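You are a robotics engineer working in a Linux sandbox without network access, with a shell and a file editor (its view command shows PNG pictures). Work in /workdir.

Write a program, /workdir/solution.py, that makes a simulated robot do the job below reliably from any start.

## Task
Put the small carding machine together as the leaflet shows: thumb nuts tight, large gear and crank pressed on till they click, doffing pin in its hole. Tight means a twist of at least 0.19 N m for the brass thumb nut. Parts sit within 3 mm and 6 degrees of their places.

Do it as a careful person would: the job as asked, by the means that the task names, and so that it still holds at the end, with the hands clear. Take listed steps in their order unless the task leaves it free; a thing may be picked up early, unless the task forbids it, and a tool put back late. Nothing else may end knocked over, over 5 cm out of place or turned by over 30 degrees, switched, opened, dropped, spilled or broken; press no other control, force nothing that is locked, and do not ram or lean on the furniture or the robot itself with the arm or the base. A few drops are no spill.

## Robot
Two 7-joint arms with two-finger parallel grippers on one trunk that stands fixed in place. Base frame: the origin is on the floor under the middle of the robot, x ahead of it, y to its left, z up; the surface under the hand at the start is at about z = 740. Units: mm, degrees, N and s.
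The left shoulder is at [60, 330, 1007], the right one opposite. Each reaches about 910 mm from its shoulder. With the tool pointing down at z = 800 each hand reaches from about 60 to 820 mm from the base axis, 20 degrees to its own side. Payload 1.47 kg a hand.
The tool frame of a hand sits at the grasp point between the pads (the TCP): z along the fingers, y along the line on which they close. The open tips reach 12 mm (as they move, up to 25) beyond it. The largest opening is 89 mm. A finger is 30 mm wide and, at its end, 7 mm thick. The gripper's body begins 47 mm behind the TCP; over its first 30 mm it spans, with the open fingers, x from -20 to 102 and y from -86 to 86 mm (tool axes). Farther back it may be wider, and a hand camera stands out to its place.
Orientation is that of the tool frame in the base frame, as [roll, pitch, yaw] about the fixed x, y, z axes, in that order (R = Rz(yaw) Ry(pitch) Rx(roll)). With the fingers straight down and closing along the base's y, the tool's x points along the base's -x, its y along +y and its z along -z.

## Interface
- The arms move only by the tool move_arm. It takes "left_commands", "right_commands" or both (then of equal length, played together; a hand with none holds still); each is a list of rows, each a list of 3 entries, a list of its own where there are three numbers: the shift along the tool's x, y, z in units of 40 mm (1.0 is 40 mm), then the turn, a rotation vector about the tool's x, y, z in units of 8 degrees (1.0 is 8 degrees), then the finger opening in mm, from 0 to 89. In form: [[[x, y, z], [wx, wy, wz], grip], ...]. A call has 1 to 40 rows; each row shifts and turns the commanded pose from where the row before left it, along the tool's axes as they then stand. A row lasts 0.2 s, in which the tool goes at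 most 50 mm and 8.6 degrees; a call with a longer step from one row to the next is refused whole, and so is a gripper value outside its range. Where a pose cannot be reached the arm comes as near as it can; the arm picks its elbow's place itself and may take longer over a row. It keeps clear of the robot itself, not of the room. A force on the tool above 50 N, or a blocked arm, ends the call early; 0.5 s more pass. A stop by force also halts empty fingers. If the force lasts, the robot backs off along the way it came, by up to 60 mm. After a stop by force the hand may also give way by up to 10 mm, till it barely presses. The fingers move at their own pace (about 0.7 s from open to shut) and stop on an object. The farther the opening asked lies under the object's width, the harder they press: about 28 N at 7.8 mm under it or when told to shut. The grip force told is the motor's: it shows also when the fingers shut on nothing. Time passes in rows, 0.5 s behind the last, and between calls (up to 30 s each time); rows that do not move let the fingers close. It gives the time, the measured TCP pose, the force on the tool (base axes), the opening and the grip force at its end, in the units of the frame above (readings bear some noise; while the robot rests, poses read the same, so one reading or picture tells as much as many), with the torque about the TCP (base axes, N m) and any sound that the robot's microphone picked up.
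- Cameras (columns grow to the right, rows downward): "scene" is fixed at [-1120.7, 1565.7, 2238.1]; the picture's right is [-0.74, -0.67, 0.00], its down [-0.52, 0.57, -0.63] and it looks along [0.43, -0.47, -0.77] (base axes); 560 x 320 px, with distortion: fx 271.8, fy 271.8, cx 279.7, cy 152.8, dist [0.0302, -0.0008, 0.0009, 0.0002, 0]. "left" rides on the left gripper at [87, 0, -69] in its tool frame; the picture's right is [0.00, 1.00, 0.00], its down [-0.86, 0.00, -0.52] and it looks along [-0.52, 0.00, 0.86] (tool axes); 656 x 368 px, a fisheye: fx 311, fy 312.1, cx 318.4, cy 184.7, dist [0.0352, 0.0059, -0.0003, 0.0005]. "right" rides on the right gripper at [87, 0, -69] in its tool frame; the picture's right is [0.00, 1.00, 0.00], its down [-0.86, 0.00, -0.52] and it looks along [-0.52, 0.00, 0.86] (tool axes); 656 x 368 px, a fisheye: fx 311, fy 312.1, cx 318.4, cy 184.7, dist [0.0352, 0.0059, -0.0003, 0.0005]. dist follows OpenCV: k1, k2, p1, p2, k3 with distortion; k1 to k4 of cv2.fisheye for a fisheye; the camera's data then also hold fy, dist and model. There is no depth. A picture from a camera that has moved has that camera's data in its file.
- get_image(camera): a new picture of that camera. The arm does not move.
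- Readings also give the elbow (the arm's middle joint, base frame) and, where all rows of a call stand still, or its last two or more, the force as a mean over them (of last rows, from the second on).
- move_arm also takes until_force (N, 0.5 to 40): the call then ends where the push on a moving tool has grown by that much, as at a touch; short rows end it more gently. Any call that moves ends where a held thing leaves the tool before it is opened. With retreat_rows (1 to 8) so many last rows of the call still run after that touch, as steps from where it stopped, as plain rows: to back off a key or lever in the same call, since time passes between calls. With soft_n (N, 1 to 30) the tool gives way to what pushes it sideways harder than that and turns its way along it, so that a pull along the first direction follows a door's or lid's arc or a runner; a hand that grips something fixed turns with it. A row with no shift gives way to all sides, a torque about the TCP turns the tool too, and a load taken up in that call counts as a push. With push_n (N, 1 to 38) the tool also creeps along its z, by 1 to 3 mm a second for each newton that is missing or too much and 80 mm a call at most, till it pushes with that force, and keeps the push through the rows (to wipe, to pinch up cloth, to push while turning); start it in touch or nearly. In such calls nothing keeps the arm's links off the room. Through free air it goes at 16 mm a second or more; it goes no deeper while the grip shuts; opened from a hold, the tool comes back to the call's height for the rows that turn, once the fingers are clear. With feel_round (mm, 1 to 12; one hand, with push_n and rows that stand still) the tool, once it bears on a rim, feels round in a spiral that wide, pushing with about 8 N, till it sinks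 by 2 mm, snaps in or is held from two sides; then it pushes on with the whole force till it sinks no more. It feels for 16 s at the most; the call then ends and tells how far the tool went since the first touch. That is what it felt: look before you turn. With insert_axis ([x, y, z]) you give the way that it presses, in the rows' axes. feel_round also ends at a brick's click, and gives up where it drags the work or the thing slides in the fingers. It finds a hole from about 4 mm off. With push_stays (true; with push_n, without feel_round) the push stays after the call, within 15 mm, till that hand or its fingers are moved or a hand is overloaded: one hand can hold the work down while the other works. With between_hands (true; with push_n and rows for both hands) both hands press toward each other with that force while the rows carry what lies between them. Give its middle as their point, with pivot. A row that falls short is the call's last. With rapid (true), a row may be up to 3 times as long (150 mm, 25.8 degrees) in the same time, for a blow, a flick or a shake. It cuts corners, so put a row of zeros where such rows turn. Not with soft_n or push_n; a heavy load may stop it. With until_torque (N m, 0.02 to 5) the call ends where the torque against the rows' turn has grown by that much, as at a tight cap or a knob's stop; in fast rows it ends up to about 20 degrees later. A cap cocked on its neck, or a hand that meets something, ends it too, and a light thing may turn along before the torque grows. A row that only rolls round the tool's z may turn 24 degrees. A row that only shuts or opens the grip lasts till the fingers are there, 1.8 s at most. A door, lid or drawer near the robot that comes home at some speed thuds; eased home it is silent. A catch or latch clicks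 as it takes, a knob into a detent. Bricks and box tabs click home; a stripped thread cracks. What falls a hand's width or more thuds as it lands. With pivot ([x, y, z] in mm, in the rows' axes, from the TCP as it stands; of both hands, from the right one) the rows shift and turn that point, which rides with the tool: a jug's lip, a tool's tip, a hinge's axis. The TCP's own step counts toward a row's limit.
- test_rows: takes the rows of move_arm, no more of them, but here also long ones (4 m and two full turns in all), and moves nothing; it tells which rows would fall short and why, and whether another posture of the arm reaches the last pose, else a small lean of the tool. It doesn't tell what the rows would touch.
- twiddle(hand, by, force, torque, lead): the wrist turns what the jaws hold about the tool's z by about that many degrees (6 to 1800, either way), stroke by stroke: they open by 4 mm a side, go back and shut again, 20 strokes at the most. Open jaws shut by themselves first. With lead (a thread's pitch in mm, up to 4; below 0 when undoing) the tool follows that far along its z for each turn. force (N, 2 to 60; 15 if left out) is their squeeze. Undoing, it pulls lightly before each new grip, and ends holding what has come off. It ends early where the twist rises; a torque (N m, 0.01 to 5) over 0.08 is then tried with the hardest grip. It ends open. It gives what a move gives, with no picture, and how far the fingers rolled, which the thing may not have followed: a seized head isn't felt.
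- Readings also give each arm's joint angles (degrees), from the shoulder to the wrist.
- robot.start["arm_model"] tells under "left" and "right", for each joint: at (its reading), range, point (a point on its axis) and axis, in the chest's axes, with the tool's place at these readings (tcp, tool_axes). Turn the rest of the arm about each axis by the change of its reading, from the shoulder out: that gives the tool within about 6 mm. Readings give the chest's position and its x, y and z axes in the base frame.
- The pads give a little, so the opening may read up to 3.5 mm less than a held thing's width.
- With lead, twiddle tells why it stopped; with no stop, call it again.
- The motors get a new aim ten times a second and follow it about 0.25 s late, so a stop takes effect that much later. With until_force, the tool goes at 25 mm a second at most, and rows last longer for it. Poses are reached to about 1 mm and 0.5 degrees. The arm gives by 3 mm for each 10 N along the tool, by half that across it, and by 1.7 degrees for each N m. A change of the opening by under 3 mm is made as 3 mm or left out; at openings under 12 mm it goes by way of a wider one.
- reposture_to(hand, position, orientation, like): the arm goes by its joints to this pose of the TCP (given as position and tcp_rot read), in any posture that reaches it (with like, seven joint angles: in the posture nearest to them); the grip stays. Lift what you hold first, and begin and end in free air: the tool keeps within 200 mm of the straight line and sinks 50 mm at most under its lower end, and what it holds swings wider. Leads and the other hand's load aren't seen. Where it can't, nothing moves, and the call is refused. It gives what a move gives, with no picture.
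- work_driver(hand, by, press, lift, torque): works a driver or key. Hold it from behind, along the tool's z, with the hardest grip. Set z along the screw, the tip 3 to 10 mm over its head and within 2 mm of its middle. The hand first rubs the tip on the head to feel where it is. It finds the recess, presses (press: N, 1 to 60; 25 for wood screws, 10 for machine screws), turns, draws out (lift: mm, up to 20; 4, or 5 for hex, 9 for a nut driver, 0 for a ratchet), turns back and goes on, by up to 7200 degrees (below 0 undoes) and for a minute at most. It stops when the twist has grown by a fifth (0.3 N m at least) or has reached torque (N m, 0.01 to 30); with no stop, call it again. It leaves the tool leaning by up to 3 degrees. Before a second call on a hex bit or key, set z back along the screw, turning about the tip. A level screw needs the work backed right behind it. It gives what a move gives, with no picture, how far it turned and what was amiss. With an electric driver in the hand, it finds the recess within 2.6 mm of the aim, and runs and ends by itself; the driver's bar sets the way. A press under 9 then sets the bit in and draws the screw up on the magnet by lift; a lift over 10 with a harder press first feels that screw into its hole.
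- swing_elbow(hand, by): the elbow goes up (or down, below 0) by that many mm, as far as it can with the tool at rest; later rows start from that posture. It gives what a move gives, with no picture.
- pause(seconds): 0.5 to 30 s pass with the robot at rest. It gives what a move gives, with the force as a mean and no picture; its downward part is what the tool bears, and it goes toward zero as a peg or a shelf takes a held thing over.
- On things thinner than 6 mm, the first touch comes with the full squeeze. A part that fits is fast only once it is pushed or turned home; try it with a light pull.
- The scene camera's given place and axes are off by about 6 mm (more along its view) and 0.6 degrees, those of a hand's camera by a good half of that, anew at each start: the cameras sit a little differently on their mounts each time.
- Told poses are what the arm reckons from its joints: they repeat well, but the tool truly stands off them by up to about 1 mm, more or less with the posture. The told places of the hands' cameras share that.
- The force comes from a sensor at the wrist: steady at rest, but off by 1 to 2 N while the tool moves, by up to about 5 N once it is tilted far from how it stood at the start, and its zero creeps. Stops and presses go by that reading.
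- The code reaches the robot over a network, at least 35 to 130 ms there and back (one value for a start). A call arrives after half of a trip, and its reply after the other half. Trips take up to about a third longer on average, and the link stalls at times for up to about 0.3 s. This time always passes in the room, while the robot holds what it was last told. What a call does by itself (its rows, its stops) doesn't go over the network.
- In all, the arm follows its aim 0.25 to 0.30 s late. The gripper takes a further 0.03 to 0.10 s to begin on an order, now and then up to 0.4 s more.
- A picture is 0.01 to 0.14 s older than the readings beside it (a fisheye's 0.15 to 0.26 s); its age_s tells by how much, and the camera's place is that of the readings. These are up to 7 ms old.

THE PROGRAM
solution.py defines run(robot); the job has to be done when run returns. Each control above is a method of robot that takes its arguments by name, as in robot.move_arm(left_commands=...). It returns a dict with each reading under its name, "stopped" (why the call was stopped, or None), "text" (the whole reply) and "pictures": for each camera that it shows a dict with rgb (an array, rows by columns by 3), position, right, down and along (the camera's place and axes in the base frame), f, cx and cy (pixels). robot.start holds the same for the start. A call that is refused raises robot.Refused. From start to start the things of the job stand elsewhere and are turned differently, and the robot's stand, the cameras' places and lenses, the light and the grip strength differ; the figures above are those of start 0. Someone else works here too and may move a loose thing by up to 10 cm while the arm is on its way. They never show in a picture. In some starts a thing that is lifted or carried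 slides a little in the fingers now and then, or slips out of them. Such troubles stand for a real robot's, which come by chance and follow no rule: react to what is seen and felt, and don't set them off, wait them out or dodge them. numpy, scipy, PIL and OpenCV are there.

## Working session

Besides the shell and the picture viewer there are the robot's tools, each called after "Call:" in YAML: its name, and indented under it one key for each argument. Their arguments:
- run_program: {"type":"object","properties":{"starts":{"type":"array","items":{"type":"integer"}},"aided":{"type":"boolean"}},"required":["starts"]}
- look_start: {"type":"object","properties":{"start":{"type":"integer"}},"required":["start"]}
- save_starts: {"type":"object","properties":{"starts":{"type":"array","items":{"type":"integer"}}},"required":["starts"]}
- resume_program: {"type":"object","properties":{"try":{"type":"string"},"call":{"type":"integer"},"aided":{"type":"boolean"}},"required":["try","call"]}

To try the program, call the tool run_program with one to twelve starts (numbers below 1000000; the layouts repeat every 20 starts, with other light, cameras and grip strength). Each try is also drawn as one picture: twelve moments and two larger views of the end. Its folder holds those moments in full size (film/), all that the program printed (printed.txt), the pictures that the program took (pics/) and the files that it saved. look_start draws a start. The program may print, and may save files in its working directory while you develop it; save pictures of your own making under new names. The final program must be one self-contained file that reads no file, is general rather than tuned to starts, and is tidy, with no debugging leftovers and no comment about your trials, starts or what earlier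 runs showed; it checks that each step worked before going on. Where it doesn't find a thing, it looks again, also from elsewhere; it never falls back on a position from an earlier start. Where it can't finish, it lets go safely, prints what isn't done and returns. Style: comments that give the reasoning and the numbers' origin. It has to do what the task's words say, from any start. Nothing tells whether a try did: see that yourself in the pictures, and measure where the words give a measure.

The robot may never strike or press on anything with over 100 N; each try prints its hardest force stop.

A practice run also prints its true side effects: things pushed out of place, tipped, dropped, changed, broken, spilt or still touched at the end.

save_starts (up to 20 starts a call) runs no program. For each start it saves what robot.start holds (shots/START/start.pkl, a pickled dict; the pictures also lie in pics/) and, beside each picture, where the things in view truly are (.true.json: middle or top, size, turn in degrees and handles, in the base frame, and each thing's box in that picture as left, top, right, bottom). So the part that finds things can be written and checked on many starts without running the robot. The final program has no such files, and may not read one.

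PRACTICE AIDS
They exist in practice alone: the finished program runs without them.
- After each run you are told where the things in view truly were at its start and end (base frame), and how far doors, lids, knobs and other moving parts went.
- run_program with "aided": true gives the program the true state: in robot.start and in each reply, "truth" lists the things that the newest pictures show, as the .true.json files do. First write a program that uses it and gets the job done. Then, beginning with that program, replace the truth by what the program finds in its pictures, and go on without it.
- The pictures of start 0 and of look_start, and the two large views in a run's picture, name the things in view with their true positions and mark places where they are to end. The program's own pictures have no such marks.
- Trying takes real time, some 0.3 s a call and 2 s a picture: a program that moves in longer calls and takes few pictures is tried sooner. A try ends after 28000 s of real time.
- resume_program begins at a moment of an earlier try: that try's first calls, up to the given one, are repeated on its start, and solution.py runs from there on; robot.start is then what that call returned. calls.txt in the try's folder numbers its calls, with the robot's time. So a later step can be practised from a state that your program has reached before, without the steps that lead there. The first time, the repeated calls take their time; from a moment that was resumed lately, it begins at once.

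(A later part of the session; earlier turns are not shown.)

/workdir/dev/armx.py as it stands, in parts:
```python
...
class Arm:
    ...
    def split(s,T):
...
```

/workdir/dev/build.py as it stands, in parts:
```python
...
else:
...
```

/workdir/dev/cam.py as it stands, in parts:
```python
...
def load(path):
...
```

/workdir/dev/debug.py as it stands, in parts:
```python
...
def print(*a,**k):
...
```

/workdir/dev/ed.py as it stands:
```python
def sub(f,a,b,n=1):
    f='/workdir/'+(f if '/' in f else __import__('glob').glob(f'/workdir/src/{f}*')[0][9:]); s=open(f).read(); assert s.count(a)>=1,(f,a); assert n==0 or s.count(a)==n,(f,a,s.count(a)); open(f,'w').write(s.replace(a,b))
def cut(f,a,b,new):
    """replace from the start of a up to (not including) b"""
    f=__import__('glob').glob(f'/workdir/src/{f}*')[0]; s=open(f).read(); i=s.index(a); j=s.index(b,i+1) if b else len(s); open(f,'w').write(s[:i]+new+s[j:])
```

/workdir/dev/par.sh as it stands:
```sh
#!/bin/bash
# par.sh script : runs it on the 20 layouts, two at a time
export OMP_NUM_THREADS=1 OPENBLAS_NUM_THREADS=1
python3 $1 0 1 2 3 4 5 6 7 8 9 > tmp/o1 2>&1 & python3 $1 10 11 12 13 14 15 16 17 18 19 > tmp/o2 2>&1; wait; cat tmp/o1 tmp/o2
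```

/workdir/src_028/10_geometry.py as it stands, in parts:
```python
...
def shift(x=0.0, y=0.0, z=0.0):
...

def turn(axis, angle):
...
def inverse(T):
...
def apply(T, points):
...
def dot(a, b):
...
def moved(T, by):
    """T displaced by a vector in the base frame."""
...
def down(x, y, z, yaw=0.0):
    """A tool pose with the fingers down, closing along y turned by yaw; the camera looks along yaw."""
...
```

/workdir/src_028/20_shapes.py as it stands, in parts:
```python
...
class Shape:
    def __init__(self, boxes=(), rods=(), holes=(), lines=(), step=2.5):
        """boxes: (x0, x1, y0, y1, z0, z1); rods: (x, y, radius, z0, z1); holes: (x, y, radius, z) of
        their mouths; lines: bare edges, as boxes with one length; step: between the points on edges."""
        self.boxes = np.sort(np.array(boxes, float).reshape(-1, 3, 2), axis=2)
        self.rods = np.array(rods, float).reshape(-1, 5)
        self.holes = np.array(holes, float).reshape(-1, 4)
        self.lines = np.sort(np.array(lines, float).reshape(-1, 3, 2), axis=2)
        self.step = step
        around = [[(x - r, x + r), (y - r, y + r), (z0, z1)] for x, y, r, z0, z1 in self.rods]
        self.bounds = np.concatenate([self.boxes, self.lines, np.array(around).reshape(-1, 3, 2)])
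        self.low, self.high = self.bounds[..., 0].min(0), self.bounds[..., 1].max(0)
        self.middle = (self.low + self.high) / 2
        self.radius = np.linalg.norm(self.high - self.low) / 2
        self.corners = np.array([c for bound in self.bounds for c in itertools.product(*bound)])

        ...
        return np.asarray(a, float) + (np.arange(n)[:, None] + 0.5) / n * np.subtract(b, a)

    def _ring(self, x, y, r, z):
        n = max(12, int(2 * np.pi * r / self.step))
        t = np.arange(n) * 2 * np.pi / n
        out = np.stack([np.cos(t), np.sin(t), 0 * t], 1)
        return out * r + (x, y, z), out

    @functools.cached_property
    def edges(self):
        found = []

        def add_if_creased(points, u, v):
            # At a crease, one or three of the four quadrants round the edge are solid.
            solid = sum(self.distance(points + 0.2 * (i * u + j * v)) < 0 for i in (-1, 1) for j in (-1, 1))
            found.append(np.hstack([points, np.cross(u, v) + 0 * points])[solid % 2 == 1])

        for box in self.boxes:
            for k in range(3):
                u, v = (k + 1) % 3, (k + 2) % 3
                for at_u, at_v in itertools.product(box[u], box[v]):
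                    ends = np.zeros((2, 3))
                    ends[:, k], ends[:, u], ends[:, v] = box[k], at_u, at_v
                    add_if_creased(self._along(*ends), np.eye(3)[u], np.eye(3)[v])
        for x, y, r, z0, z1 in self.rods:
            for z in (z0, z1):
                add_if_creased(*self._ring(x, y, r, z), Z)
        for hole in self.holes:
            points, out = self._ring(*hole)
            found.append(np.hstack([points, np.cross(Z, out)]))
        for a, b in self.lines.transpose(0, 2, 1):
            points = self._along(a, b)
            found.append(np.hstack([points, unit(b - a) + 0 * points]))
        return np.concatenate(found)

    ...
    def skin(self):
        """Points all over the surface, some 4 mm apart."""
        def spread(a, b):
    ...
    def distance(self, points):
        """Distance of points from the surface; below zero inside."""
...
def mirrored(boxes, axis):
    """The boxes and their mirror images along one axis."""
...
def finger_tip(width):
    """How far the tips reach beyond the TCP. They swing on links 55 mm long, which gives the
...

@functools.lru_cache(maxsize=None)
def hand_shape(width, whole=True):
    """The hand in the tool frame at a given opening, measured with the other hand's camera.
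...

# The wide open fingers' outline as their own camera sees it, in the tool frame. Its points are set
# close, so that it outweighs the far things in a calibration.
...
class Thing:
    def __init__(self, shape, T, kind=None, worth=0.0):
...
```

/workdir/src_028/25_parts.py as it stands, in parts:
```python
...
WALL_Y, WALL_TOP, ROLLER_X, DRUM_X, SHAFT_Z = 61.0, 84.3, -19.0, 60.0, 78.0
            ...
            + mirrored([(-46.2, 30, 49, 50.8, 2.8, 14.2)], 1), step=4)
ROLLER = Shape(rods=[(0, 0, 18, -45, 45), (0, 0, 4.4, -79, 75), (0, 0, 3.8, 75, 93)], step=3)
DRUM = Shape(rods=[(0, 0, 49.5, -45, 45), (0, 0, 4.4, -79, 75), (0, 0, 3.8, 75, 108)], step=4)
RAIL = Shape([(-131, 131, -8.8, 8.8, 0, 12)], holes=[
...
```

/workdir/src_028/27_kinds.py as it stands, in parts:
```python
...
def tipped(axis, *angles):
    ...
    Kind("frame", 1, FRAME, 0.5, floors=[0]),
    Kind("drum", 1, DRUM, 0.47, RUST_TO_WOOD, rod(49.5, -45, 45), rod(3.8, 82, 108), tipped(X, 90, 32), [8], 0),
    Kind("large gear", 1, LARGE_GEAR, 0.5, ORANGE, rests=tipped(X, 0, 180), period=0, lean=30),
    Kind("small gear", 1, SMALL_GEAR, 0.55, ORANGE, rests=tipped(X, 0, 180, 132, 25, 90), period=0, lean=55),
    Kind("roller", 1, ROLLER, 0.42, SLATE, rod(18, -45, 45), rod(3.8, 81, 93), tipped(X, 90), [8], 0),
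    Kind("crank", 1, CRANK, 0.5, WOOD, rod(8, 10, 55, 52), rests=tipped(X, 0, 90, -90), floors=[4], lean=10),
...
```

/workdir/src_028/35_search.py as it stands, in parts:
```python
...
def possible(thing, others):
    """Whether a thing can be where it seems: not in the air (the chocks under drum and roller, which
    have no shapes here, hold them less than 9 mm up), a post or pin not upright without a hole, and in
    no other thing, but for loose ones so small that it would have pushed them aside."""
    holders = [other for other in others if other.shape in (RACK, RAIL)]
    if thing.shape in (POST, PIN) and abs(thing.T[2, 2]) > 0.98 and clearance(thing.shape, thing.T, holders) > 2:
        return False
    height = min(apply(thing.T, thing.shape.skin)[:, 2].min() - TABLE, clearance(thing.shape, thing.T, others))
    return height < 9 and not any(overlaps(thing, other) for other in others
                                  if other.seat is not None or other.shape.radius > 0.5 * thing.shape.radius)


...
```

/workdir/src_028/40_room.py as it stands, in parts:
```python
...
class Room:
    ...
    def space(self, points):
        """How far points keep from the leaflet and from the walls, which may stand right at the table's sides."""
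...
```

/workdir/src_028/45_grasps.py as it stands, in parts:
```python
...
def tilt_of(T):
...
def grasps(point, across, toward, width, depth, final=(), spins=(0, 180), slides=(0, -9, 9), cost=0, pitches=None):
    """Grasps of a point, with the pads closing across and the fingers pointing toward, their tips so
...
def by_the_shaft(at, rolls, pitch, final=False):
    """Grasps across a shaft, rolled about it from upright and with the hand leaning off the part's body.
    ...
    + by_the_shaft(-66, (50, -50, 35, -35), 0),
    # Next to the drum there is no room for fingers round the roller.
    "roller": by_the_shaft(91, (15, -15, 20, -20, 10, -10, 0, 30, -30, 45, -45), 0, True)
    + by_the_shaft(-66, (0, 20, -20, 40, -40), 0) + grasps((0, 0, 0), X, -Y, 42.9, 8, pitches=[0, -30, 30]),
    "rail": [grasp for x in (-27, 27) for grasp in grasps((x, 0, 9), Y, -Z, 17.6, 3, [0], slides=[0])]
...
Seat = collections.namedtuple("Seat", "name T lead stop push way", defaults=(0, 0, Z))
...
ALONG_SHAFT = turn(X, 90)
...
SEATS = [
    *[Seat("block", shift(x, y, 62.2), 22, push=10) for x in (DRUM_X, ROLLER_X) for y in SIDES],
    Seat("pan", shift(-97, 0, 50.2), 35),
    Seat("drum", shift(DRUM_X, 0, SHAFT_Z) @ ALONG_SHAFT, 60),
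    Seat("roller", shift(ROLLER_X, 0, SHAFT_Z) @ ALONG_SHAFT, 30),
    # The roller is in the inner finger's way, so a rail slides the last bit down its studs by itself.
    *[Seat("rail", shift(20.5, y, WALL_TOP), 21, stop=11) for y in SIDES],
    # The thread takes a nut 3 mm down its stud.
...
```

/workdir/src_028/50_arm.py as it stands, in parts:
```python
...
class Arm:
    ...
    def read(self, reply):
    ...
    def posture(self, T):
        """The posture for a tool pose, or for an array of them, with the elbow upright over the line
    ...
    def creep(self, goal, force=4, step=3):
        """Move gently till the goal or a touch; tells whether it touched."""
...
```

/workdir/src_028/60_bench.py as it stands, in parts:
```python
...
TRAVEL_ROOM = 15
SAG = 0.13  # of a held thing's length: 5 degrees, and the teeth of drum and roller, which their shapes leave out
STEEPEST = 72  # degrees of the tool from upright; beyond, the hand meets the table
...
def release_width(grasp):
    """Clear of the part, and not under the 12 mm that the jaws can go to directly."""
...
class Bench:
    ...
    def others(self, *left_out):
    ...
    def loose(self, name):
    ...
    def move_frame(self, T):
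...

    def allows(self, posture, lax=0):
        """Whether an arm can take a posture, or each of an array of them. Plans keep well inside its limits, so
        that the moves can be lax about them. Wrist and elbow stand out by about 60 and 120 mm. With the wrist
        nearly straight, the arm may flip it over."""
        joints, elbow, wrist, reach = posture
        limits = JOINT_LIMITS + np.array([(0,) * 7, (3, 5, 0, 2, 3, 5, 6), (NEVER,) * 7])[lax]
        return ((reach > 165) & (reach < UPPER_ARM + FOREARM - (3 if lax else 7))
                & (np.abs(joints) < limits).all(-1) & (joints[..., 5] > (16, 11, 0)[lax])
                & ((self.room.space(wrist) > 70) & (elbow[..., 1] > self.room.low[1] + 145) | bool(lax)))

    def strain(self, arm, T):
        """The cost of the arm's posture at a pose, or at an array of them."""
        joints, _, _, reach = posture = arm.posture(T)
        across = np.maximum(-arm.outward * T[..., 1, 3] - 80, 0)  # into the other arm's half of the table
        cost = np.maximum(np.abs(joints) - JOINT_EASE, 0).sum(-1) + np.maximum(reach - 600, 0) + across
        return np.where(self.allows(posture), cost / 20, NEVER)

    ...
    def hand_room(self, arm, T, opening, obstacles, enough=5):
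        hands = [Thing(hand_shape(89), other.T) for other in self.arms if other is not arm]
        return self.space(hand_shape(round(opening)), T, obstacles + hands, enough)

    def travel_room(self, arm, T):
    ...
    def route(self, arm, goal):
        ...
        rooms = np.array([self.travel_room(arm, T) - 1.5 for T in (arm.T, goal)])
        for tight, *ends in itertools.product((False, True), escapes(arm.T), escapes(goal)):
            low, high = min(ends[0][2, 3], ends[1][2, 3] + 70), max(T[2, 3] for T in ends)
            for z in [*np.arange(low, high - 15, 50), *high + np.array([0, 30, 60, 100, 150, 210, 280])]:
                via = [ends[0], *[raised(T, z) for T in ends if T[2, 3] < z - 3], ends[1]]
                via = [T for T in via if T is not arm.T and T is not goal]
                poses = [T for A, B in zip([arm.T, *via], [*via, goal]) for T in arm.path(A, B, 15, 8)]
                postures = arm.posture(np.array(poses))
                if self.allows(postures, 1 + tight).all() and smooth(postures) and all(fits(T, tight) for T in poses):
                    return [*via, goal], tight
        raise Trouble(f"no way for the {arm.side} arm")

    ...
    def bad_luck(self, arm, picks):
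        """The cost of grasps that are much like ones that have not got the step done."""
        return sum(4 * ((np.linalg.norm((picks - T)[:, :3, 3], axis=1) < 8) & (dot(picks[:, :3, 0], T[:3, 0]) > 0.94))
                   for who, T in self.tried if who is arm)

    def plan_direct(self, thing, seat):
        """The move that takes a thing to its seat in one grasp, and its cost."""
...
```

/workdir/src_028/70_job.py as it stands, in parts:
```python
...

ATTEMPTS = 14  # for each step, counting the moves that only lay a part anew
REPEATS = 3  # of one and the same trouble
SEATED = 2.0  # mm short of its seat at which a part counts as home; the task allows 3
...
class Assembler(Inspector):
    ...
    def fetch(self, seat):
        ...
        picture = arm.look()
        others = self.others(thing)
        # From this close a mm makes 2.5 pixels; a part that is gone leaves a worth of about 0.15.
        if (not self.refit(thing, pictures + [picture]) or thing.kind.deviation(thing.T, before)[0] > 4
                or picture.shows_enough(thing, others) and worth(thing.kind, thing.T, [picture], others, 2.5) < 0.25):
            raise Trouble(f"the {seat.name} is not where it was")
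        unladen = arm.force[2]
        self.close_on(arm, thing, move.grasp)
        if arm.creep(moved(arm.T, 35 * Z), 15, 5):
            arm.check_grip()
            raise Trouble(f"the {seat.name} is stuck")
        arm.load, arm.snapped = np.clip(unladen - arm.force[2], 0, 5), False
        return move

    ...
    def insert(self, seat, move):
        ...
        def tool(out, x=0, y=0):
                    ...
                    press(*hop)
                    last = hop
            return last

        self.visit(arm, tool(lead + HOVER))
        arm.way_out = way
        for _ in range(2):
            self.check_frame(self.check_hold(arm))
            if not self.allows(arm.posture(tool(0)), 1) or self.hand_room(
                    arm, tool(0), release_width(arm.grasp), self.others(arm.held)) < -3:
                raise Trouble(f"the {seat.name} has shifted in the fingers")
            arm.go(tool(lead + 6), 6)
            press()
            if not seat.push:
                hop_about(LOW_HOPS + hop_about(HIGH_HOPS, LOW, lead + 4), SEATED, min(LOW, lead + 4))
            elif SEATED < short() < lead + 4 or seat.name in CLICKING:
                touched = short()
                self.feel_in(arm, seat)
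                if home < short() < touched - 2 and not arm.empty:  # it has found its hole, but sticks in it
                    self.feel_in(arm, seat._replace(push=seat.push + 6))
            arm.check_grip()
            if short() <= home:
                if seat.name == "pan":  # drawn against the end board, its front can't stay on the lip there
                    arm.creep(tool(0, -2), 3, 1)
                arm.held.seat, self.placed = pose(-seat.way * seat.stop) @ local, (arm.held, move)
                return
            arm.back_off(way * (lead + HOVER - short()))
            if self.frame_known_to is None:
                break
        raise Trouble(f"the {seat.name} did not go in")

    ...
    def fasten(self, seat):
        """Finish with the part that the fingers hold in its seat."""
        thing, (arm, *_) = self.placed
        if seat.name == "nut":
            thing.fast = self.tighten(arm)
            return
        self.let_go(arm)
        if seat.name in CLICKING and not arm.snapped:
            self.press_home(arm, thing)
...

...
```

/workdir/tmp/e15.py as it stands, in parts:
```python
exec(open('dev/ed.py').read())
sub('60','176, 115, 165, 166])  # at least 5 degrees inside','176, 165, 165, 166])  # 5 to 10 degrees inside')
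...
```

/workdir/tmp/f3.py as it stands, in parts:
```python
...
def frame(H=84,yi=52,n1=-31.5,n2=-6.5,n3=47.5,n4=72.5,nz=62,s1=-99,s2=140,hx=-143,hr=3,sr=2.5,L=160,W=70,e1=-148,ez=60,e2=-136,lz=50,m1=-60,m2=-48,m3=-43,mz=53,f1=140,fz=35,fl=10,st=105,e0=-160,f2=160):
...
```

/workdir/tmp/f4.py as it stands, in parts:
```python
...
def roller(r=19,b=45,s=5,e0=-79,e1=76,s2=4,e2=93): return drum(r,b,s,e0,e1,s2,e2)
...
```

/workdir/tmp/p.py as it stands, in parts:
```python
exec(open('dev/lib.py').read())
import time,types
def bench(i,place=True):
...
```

```bash
cd /workdir; cat > tmp/e20.py <<'EOF'
exec(open('dev/ed.py').read())
# teeth
sub('20','''    def __init__(self, boxes=(), rods=(), holes=(), lines=(), step=2.5):
        """boxes: (x0, x1, y0, y1, z0, z1); rods: (x, y, radius, z0, z1); holes: (x, y, radius, z) of
        their mouths; lines: bare edges, as boxes with one length; step: between the points on edges."""''',
'''    def __init__(self, boxes=(), rods=(), holes=(), lines=(), step=2.5, teeth=0):
        """boxes: (x0, x1, y0, y1, z0, z1); rods: (x, y, radius, z0, z1); holes: (x, y, radius, z) of
        their mouths; lines: bare edges, as boxes with one length; step: between the points on edges;
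        teeth: how far wires stand out of the first rod, which take room but make no edges."""''')
sub('20','        self.step = step\n','        self.step, self.teeth = step, teeth\n')
sub('20','''        for x, y, r, z0, z1 in self.rods:
            for z in spread(z0, z1):''','''        for x, y, r, z0, z1 in self.rods + np.outer(np.arange(len(self.rods)) == 0, (0, 0, self.teeth, 0, 0)):
            for z in spread(z0, z1):''')
sub('25','(0, 0, 3.8, 75, 93)], step=3)','(0, 0, 3.8, 75, 93)], step=3, teeth=3.5)')
sub('25','(0, 0, 3.8, 75, 108)], step=4)','(0, 0, 3.8, 75, 108)], step=4, teeth=4.5)')
sub('27','tipped(X, 90, 32), [8], 0)','tipped(X, 90, 32), [6], 0)')
sub('27','tipped(X, 90), [8], 0)','tipped(X, 90), [6], 0)')
sub('35','''not in the air (the chocks under drum and roller, which
    have no shapes here, hold them less than 9 mm up), a post or pin not upright without a hole, and in
    no other thing, but for loose ones so small that it would have pushed them aside."""''',
'''not in the air (chocks, which have no shapes here, hold
    a part less than 9 mm up), a post or pin not upright without a hole, and in no other thing, but for
    loose ones so small that it would have pushed them aside."""''')
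# fingertips
sub('20','''# The wide open fingers' outline''','''@functools.cache
def fingertips(width):
    """Points on the edges of the fingers' ends, which can reach in between the points of a skin."""
    tips = Shape(mirrored([(-15, 15, width / 2, width / 2 + 7, finger_tip(width) - 12, finger_tip(width))], 1), step=1.5)
    return np.r_[tips.edges[:, :3], tips.corners]


# The wide open fingers' outline''')
sub('20','@functools.lru_cache(maxsize=None)','@functools.cache')
sub('60','''        return self.space(hand_shape(round(opening)), T, obstacles + hands, enough)
''','''        room = self.space(hand_shape(round(opening)), T, obstacles + hands, enough)
        for thing in obstacles if abs(room) < 3 else []:
            if np.linalg.norm(thing.middle - T[:3, 3]) < thing.shape.radius + 60:
                room = min(room, thing.shape.distance(apply(inverse(thing.T) @ T, fingertips(round(opening)))).min())
        return room
''')
# other arm's shoulder
sub('60','''    def allows(self, posture, lax=0):
        """Whether an arm can take a posture, or each of an array of them. Plans keep well inside its limits, so
        that the moves can be lax about them. Wrist and elbow stand out by about 60 and 120 mm. With the wrist
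        nearly straight, the arm may flip it over."""''','''    def allows(self, arm, posture, lax=0):
        """Whether an arm can take a posture, or each of an array of them. Plans keep well inside its limits, so
        that the moves can be lax about them. Wrist and elbow stand out by about 60 and 120 mm, the other arm's
        shoulder by 200. With the wrist nearly straight, the arm may flip it over."""''')
sub('60','''                & (np.abs(joints) < limits).all(-1) & (joints[..., 5] > (16, 11, 0)[lax])
''','''                & (np.abs(joints) < limits).all(-1) & (joints[..., 5] > (16, 11, 0)[lax])
                & (np.linalg.norm(wrist - arm.shoulder * (1, -1, 1), axis=-1) > (260 if lax else 290))
''')
sub('60','self.allows(posture)','self.allows(arm, posture)')
sub('60','self.allows(postures, 1 + tight)','self.allows(arm, postures, 1 + tight)')
sub('70','self.allows(arm.posture(tool(0)), 1)','self.allows(arm, arm.posture(tool(0)), 1)')
sub('60','''        return sum(4 * ((np.linalg.norm((picks - T)[:, :3, 3], axis=1) < 8) & (dot(picks[:, :3, 0], T[:3, 0]) > 0.94))
                   for who, T in self.tried if who is arm)''','''        return sum(4 * ((np.linalg.norm((picks - T)[:, :3, 3], axis=1) < 8)
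                        & (np.abs((picks * T)[:, :3, :3].sum(1)) > 0.94).all(1)) for who, T in self.tried if who is arm)''')
sub('70','ATTEMPTS = 14','ATTEMPTS = 20'); sub('70','REPEATS = 3','REPEATS = 5')
# roller
sub('45','''    # Next to the drum there is no room for fingers round the roller.
    "roller": by_the_shaft(91, (15, -15, 20, -20, 10, -10, 0, 30, -30, 45, -45), 0, True)
    + by_the_shaft(-66, (0, 20, -20, 40, -40), 0) + grasps((0, 0, 0), X, -Y, 42.9, 8, pitches=[0, -30, 30]),''',
'''    # The roller sags when held by its shaft. Held by its body, it goes in next to the drum with the hand slanting.
    "roller": [grasp for roll in (0, -15, 15, -30, 30) for grasp in grasps(
        (0, 0, 0), apply(turn(Z, roll), X), apply(turn(Z, roll), -Y), 42.9, 5, [0], slides=[0], pitches=[0, -30, 30])]
    + [grasp._replace(cost=grasp.cost + 6) for grasp in by_the_shaft(91, (15, -15, 20, -20, 10, -10, 0, 30, -30, 45, -45), 0, True)]
    + by_the_shaft(-66, (0, 20, -20, 40, -40), 0),''')
sub('45','''    Seat("pan", shift(-97, 0, 50.2), 35),''','''    # The pan is brought in over the lip at its front, and only then drawn back and set down.
    Seat("pan", shift(-97, 0, 50.2), 35, stop=5),''')
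sub('45','''    Seat("roller", shift(ROLLER_X, 0, SHAFT_Z) @ ALONG_SHAFT, 30),
    # The roller is in the inner finger's way, so a rail slides the last bit down its studs by itself.
''','''    # For want of room for the fingers, the roller slides the last bit down its slots by itself, and a rail down its studs.
    Seat("roller", shift(ROLLER_X, 0, SHAFT_Z) @ ALONG_SHAFT, 30, stop=5),
''')
sub('60',"SAG = 0.13  # of a held thing's length: 5 degrees, and the teeth of drum and roller, which their shapes leave out",
 "SAG = 0.13  # of a held thing's length: 7 degrees")
sub('70','''                if seat.name == "pan":  # drawn against the end board, its front can't stay on the lip there
                    arm.creep(tool(0, -2), 3, 1)
''','''                if seat.name == "pan":  # drawn against the end board, its front is clear of the lip
                    arm.creep(tool(0, -6), 3, 1)
                    arm.creep(moved(arm.T, -way * (seat.stop + 1.5)), 4 + arm.load, 1.5)
''')
sub('70','''        thing, (arm, *_) = self.placed
        if seat.name == "nut":''','''        thing, (arm, *_) = self.placed
        self.frame_known_to = None  # it stands loose, and may have been shoved
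        if seat.name == "nut":''')
sub('70','if arm.creep(moved(arm.T, 35 * Z), 15, 5):','if arm.creep(moved(arm.T, 35 * Z), 15, 3):')
EOF
python3 tmp/e20.py && python3 dev/build.py && python3 - <<'EOF'
import json,glob
for i in (0,5,9):
    for f in glob.glob(f'/workdir/shots/{i}/pics/*scene.true.json'):
        d=json.load(open(f)); d=d if isinstance(d,list) else d.get('things',d)
        for t in d:
            if any(k in str(t.get('name')) for k in ('drum','roller','licker')): print(i,{k:v for k,v in t.items() if k!='box'})
EOF
cat dev/lib.py | head -40; python3 tmp/p.py 0 8 5
```

```text
2406 lines
0 {'name': 'small toothed roller', 'centre': [541.0, -279.0, 767.0], 'size': [43.0, 43.0, 172.0], 'yaw': -80.0, 'tilt': 90, 'foot_top_z': [746.0, 789.0]}
0 {'name': 'large toothed drum', 'centre': [555.0, -404.0, 800.0], 'size': [108.0, 107.0, 187.0], 'yaw': -80.0, 'tilt': 90, 'foot_top_z': [746.0, 853.0]}
5 {'name': 'small toothed roller', 'centre': [558.0, -180.0, 767.0], 'size': [43.0, 43.0, 172.0], 'yaw': -79.0, 'tilt': 90, 'foot_top_z': [746.0, 789.0]}
5 {'name': 'large toothed drum', 'centre': [574.0, -304.0, 800.0], 'size': [108.0, 107.0, 187.0], 'yaw': -79.0, 'tilt': 90, 'foot_top_z': [746.0, 853.0]}
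9 {'name': 'small toothed roller', 'centre': [660.0, -404.0, 767.0], 'size': [43.0, 43.0, 172.0], 'yaw': -90.0, 'tilt': 90, 'foot_top_z': [746.0, 789.0]}
9 {'name': 'large toothed drum', 'centre': [652.0, -529.0, 800.0], 'size': [108.0, 107.0, 187.0], 'yaw': -90.0, 'tilt': 90, 'foot_top_z': [746.0, 853.0]}
import glob,pickle,sys,os
os.chdir('/workdir')
_src=''.join(open(f).read() for f in sorted(glob.glob('/workdir/src/*.py')))
exec(compile(_src,'all','exec'))
def overlay(pic,items,crop=None,zoom=3,others=(),size=None):
    im=np.clip(pic.rgb,0,255).astype(np.uint8)[:,:,::-1]; pts=[]
    for sh,T in items: pts.append(pic.outline(sh,T,others)[2])
    allp=np.concatenate(pts)
    if crop is None:
        c=pic.project(apply(items[0][1],items[0][0].middle)) if not len(allp) else (allp.min(0)+allp.max(0))/2
        h=30 if not len(allp) else (allp.max(0)-allp.min(0)).max()/2+8
        crop=(c[0]-h,c[1]-h,2*h,2*h)
    if size: zoom=size/crop[2]
    M=np.array([[zoom,0,-crop[0]*zoom],[0,zoom,-crop[1]*zoom]],float)
    im=cv2.warpAffine(im,M,(int(round(crop[2]*zoom)),int(round(crop[3]*zoom))),flags=cv2.INTER_CUBIC)
    for k,p in enumerate(pts):
        for u,v in (p-crop[:2])*zoom: cv2.circle(im,(int(u*16),int(v*16)),12,[(255,255,0),(255,0,255),(0,255,0)][k%3],-1,cv2.LINE_AA,4)
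    return im
def sheet(ims,name,cols=4):
    h=max(i.shape[0] for i in ims); w=max(i.shape[1] for i in ims); rows=-(-len(ims)//cols)
    out=np.zeros((rows*h,cols*w,3),np.uint8)
    for k,i in enumerate(ims): out[k//cols*h:k//cols*h+i.shape[0],k%cols*w:k%cols*w+i.shape[1]]=i
    cv2.imwrite(name,out)
def survey(path,mounts=None):
    return [Picture(c,pose(*c['tcp']),c['width'],np.eye(4) if mounts is None else mounts[c['hand']]) for c in pickle.load(open(path,'rb'))]
def dimfit(make,dims,Ts,pics,sig,mount=None,reaches=(8,6,4,3,3,2,2,1.5,1.5),others=(),dsig=3):
    """joint fit of named dims, poses of several instances (in own frame, prior sig) and maybe the mount"""
    names=list(dims); d0=np.array([dims[n] for n in names],float); nd=len(names); x=np.zeros(nd+6*len(Ts)+6)
    prior=np.concatenate([np.full(nd,float(dsig)),np.tile(sig,len(Ts)),[20,20,20,3,3,3] if mount is not None else np.full(6,1e-6)]).astype(float)
    M0=[inverse(p.told)@p.camera for p in pics] if mount is None else [mount]*len(pics)
    mk=lambda v: make(**dict(zip(names,v)))
    for reach in reaches:
        sh=mk(d0+x[:nd]); shs=[mk(d0+x[:nd]+1e-4*np.eye(nd)[k]) for k in range(nd)]; H=np.diag(1/prior**2); g=-x/prior**2; res=[]
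        for p,m in zip(pics,M0):
            p.remount(m@nudge(x[-6:]))
            for i,T0 in enumerate(Ts):
                o=nd+6*i; T=T0@nudge(x[o:o+6]); rows,P,uv,n=p.outline(sh,T,others)
                if not len(P): continue
                off,st=p.find_edges(uv,n,reach); J=np.zeros((len(P),len(x))); e=apply(inverse(T),p.eye)
                f=lambda q:((q-uv)*n).sum(1)/1e-4
0 [530.-68.] -17>[490. 60.] 0 .....drr9 .............. 28
8 [463. 38.] -88>[460. 40.] 5 .....drr9 ......NU[t43 l24 29>60 530,205 2s] nul0 ....... 25
5 [528. 85.] -89>[525.130.] -5 ...BL[t0 l6 0>0 395,590 5s] bll0 .drr8 ......NU[t43 l38 29>30 623,-45 46s] NU[t90 l17 60>30 695,390 5s] nul0 ..CR[t89 r29 3>0 419,-118 12s] CR[t90 l19 30>50 627,-71 14s] crr3 .... 106
```

```bash
cd /workdir; cat > tmp/ro.py <<'EOF'
import sys; A=sys.argv[1:]; sys.argv=sys.argv[:1]
exec(open('tmp/p.py').read().split("if __name__")[0])
np.set_printoptions(precision=0,suppress=True,linewidth=200)
for i in map(int,A):
    b=bench(i); out=[]
    for seat in SEATS[:7]:
        plans=[(b.plan_direct(t,seat),t) for t in b.loose(seat.name)]
        (m,c),t=min(plans,key=lambda p:p[0][1])
        out.append(f'{c:.1f}')
        if seat.name=='roller' and m:
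            P=inverse(b.frame.T)@m.goal@m.grasp.put
            out.append(f'{m.arm.side} w{m.grasp.width} open{m.opening} pick tilt {tilt_of(t.T@m.grasp.T):.0f} put z {P[:3,2]*100} room {b.hand_room(m.arm,m.goal@m.grasp.put,release_width(m.grasp),b.others(t),10):.1f} q {m.arm.posture(m.goal@m.grasp.put).joints}')
        t.seat=seat.T; b.move_frame(b.frame.T)
    print(i,*out,flush=True)
EOF
time dev/par.sh tmp/ro.py
```

```text
0 0.0 0.2 0.5 2.8 1.7 8.8 1.6 right w42.9 open54.9 pick tilt 0 put z [ 71.  -0. -71.] room 5.0 q [ 52.  19.   0. 124. -82.  34.  33.]
1 0.0 0.0 0.3 2.5 0.8 7.5 4.6 right w42.9 open54.9 pick tilt 0 put z [ 71.  -0. -71.] room 5.0 q [ 56.  34.   0. 102. -68.  42.  23.]
2 0.0 0.0 0.0 0.5 1.1 7.9 1.6 right w42.9 open54.9 pick tilt 0 put z [ 71.  -0. -71.] room 5.0 q [ 53.  25.   0. 115. -75.  38.  29.]
3 0.3 0.8 1.0 2.3 2.3 8.7 1.8 right w42.9 open54.9 pick tilt 0 put z [ 71.  -0. -71.] room 5.0 q [ 55.  14.   0. 131. -86.  33.  36.]
4 3.5 1.1 3.7 2.1 1.9 9.6 2.2 right w42.9 open54.9 pick tilt 0 put z [ 71.  -0. -71.] room 5.0 q [ 39.  11.   0. 136. -94.  29.  38.]
5 0.7 1.9 3.1 inf 0.8 7.6 4.1 right w42.9 open54.9 pick tilt 0 put z [ 71.  -0. -71.] room 5.0 q [ 56.  32.   0. 105. -69.  41.  25.]
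6 0.0 1.2 2.3 inf 2.3 9.1 2.2 right w42.9 open54.9 pick tilt 0 put z [ 71.  -0. -71.] room 5.0 q [ 49.  11.   0. 135. -93.  29.  38.]
7 0.0 0.4 1.4 inf 1.8 8.5 1.7 right w42.9 open54.9 pick tilt 0 put z [ 71.  -0. -71.] room 5.0 q [ 53.  17.   0. 127. -83.  34.  34.]
8 0.1 0.6 3.0 4.2 2.4 8.9 2.0 right w42.9 open54.9 pick tilt 0 put z [ 71.  -0. -71.] room 5.0 q [ 52.  13.   0. 133. -90.  31.  37.]
9 1.6 0.0 0.2 4.3 1.8 9.8 2.2 right w42.9 open54.9 pick tilt 0 put z [ 71.  -0. -71.] room 5.0 q [ 37.  18.   0. 126. -95.  26.  34.]
10 0.0 0.3 0.7 inf 1.7 8.4 1.5 right w42.9 open54.9 pick tilt 0 put z [ 71.  -0. -71.] room 5.0 q [ 53.  20.   0. 122. -81.  35.  32.]
11 0.0 0.3 0.7 1.4 1.8 8.4 1.6 right w42.9 open54.9 pick tilt 0 put z [ 71.  -0. -71.] room 5.0 q [ 53.  18.   0. 125. -82.  35.  33.]
12 1.2 0.1 1.0 4.0 1.8 9.7 2.2 right w42.9 open54.9 pick tilt 0 put z [ 71.  -0. -71.] room 5.0 q [ 38.  17.   0. 128. -95.  26.  35.]
13 0.0 0.0 2.4 5.0 1.8 9.2 2.0 right w42.9 open54.9 pick tilt 0 put z [ 71.  -0. -71.] room 5.0 q [ 45.  15.   0. 129. -90.  30.  35.]
14 0.0 0.3 0.6 1.2 1.7 8.8 1.6 right w42.9 open54.9 pick tilt 0 put z [ 71.  -0. -71.] room 5.0 q [ 53.  18.   0. 125. -82.  35.  33.]
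15 0.0 0.3 0.7 2.9 1.7 8.4 1.6 right w42.9 open54.9 pick tilt 0 put z [ 71.  -0. -71.] room 5.0 q [ 53.  18.   0. 125. -82.  35.  33.]
16 1.6 0.1 0.9 inf 1.8 10.0 2.2 right w42.9 open54.9 pick tilt 0 put z [ 71.  -0. -71.] room 5.0 q [ 37.  18.   0. 126. -95.  26.  34.]
17 0.0 0.2 0.2 0.7 2.0 9.2 2.1 right w42.9 open54.9 pick tilt 0 put z [ 71.  -0. -71.] room 5.0 q [ 48.  21.   0. 121. -91.  26.  30.]
18 0.1 1.4 2.7 2.8 2.1 9.9 2.2 right w42.9 open54.9 pick tilt 0 put z [ 71.  -0. -71.] room 5.0 q [ 45.   9.   0. 138. -93.  30.  39.]
19 0.2 0.7 1.2 3.4 2.1 8.2 3.9 right w42.9 open54.9 pick tilt 0 put z [ 71.  -0. -71.] room 5.0 q [ 60.  23.   0. 118. -78.  36.  30.]
real	0m19.652s
user	0m37.255s
sys	0m0.294s
```

```bash
cd /workdir; cat > tmp/ro2.py <<'EOF'
import sys; A=sys.argv[1:]; sys.argv=sys.argv[:1]
exec(open('tmp/p.py').read().split("if __name__")[0].replace("open('dev/lib.py').read()","open('dev/lib.py').read().replace('/src/','/src_028/')"))
for i in map(int,A):
    b=bench(i); out=[]
    for seat in SEATS[:7]:
        plans=[(b.plan_direct(t,seat),t) for t in b.loose(seat.name)]
        (m,c),t=min(plans,key=lambda p:p[0][1])
        out.append(f'{c:.1f}')
        t.seat=seat.T; b.move_frame(b.frame.T)
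    print(i,*out,flush=True)
EOF
time dev/par.sh tmp/ro2.py
```

```text
0 0.0 0.2 0.5 2.8 2.8 8.8 3.6
1 0.0 0.0 0.3 2.5 1.9 7.5 3.7
2 0.0 0.0 0.0 0.5 2.2 7.9 3.0
3 0.3 0.8 1.0 2.3 3.4 8.7 3.5
4 3.5 1.1 3.7 2.1 2.9 9.6 3.0
5 0.7 1.9 3.1 inf 1.9 7.6 3.7
6 0.0 1.2 2.3 inf 3.4 9.1 3.5
7 0.0 0.4 1.4 inf 2.9 8.5 3.5
8 0.1 0.6 3.0 4.2 3.4 8.9 3.1
9 1.6 0.0 0.2 4.3 2.9 9.8 3.1
10 0.0 0.3 0.7 inf 2.7 8.4 3.8
11 0.0 0.3 0.7 1.4 2.9 8.4 3.2
12 1.2 0.1 1.0 4.0 2.9 9.7 3.6
13 0.0 0.0 2.4 5.0 2.9 9.2 3.8
14 0.0 0.3 0.6 1.2 2.8 8.8 3.3
15 0.0 0.3 0.7 2.9 2.8 8.4 3.4
16 1.6 0.1 0.9 inf 2.9 10.0 3.8
17 0.0 0.2 0.2 0.7 3.1 9.2 3.8
18 0.1 1.4 2.7 2.8 3.2 9.9 3.0
19 0.2 0.7 1.2 3.4 3.2 8.2 3.6
real	0m26.541s
user	0m51.085s
sys	0m0.403s
```

```bash
cd /workdir; time dev/par.sh tmp/w.py
```

```text
Still running in the background as job /tmp/bash_jobs.1000/3cc331793112 (pid 14048).
```

```bash
cd /workdir; cat tmp/o1 tmp/o2
```

```text
0 .....drr9 .............. 65 s; routes 146 21 s
1 .....drr8 ror5 .....NUl9 nul0 ..CRr9 crr3 .... 91 s; routes 154 22 s
2 .....drr8 .............. 62 s; routes 146 20 s
3 .....drr9 .........crr5 .... 61 s; routes 146 21 s
4 .....drr10 .ral6 ....nur6 ....... 60 s; routes 146 22 s
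5 ...BLl6 bll0 .drr8 ......NUl38 NUl17 nul0 ..CRr29 CRr19 crr3 .... 166 s; routes 172 28 s
6 ...BLl8 bll0 .drr9 ......NUl12 nul0 ...por8 ... 88 s; routes 154 25 s
7 ...BLl7 bll1 .drr8 .............. 72 s; routes 150 24 s
8 .....drr9 ......NUl24 nul0 ....... 63 s; routes 150 23 s
9 .....drr10 ......NUl24 nur1 ...por5 ... 91 s; routes 150 22 s
10 ...BLl6 bll0 .drr8 .ral5 ....NUl13 nul0 ..CRr23 crr3 .... 71 s; routes 158 23 s
11 .....drr8 ..RAl13 ral2 ........... 74 s; routes 150 21 s
12 .....drr10 .....NUl16 nul0 NUl20 nur1 ...por5 ... 97 s; routes 154 22 s
13 ...blr5 .drr9 .....NUl9 nul0 NUr22 nur0 ...por7 ... 94 s; routes 160 25 s
14 .....drr9 ......NUl11 nul0 ....... 65 s; routes 150 23 s
15 .....drr8 .....NUl18 nul0 NUl11 nul0 ....... 81 s; routes 154 25 s
16 ...BLl8 bll0 .drr10 ......NUl32 nur1 ...por6 ... 84 s; routes 154 27 s
17 .....drr9 ......NUl16 nul0 ....... 75 s; routes 150 26 s
18 .....drr10 ..........por5 ... 81 s; routes 146 22 s
19 .....drr8 .............. 65 s; routes 146 21 s
```

```bash
cd /workdir; cp -r src src_029; python3 dev/build.py
```

```text
2406 lines
```

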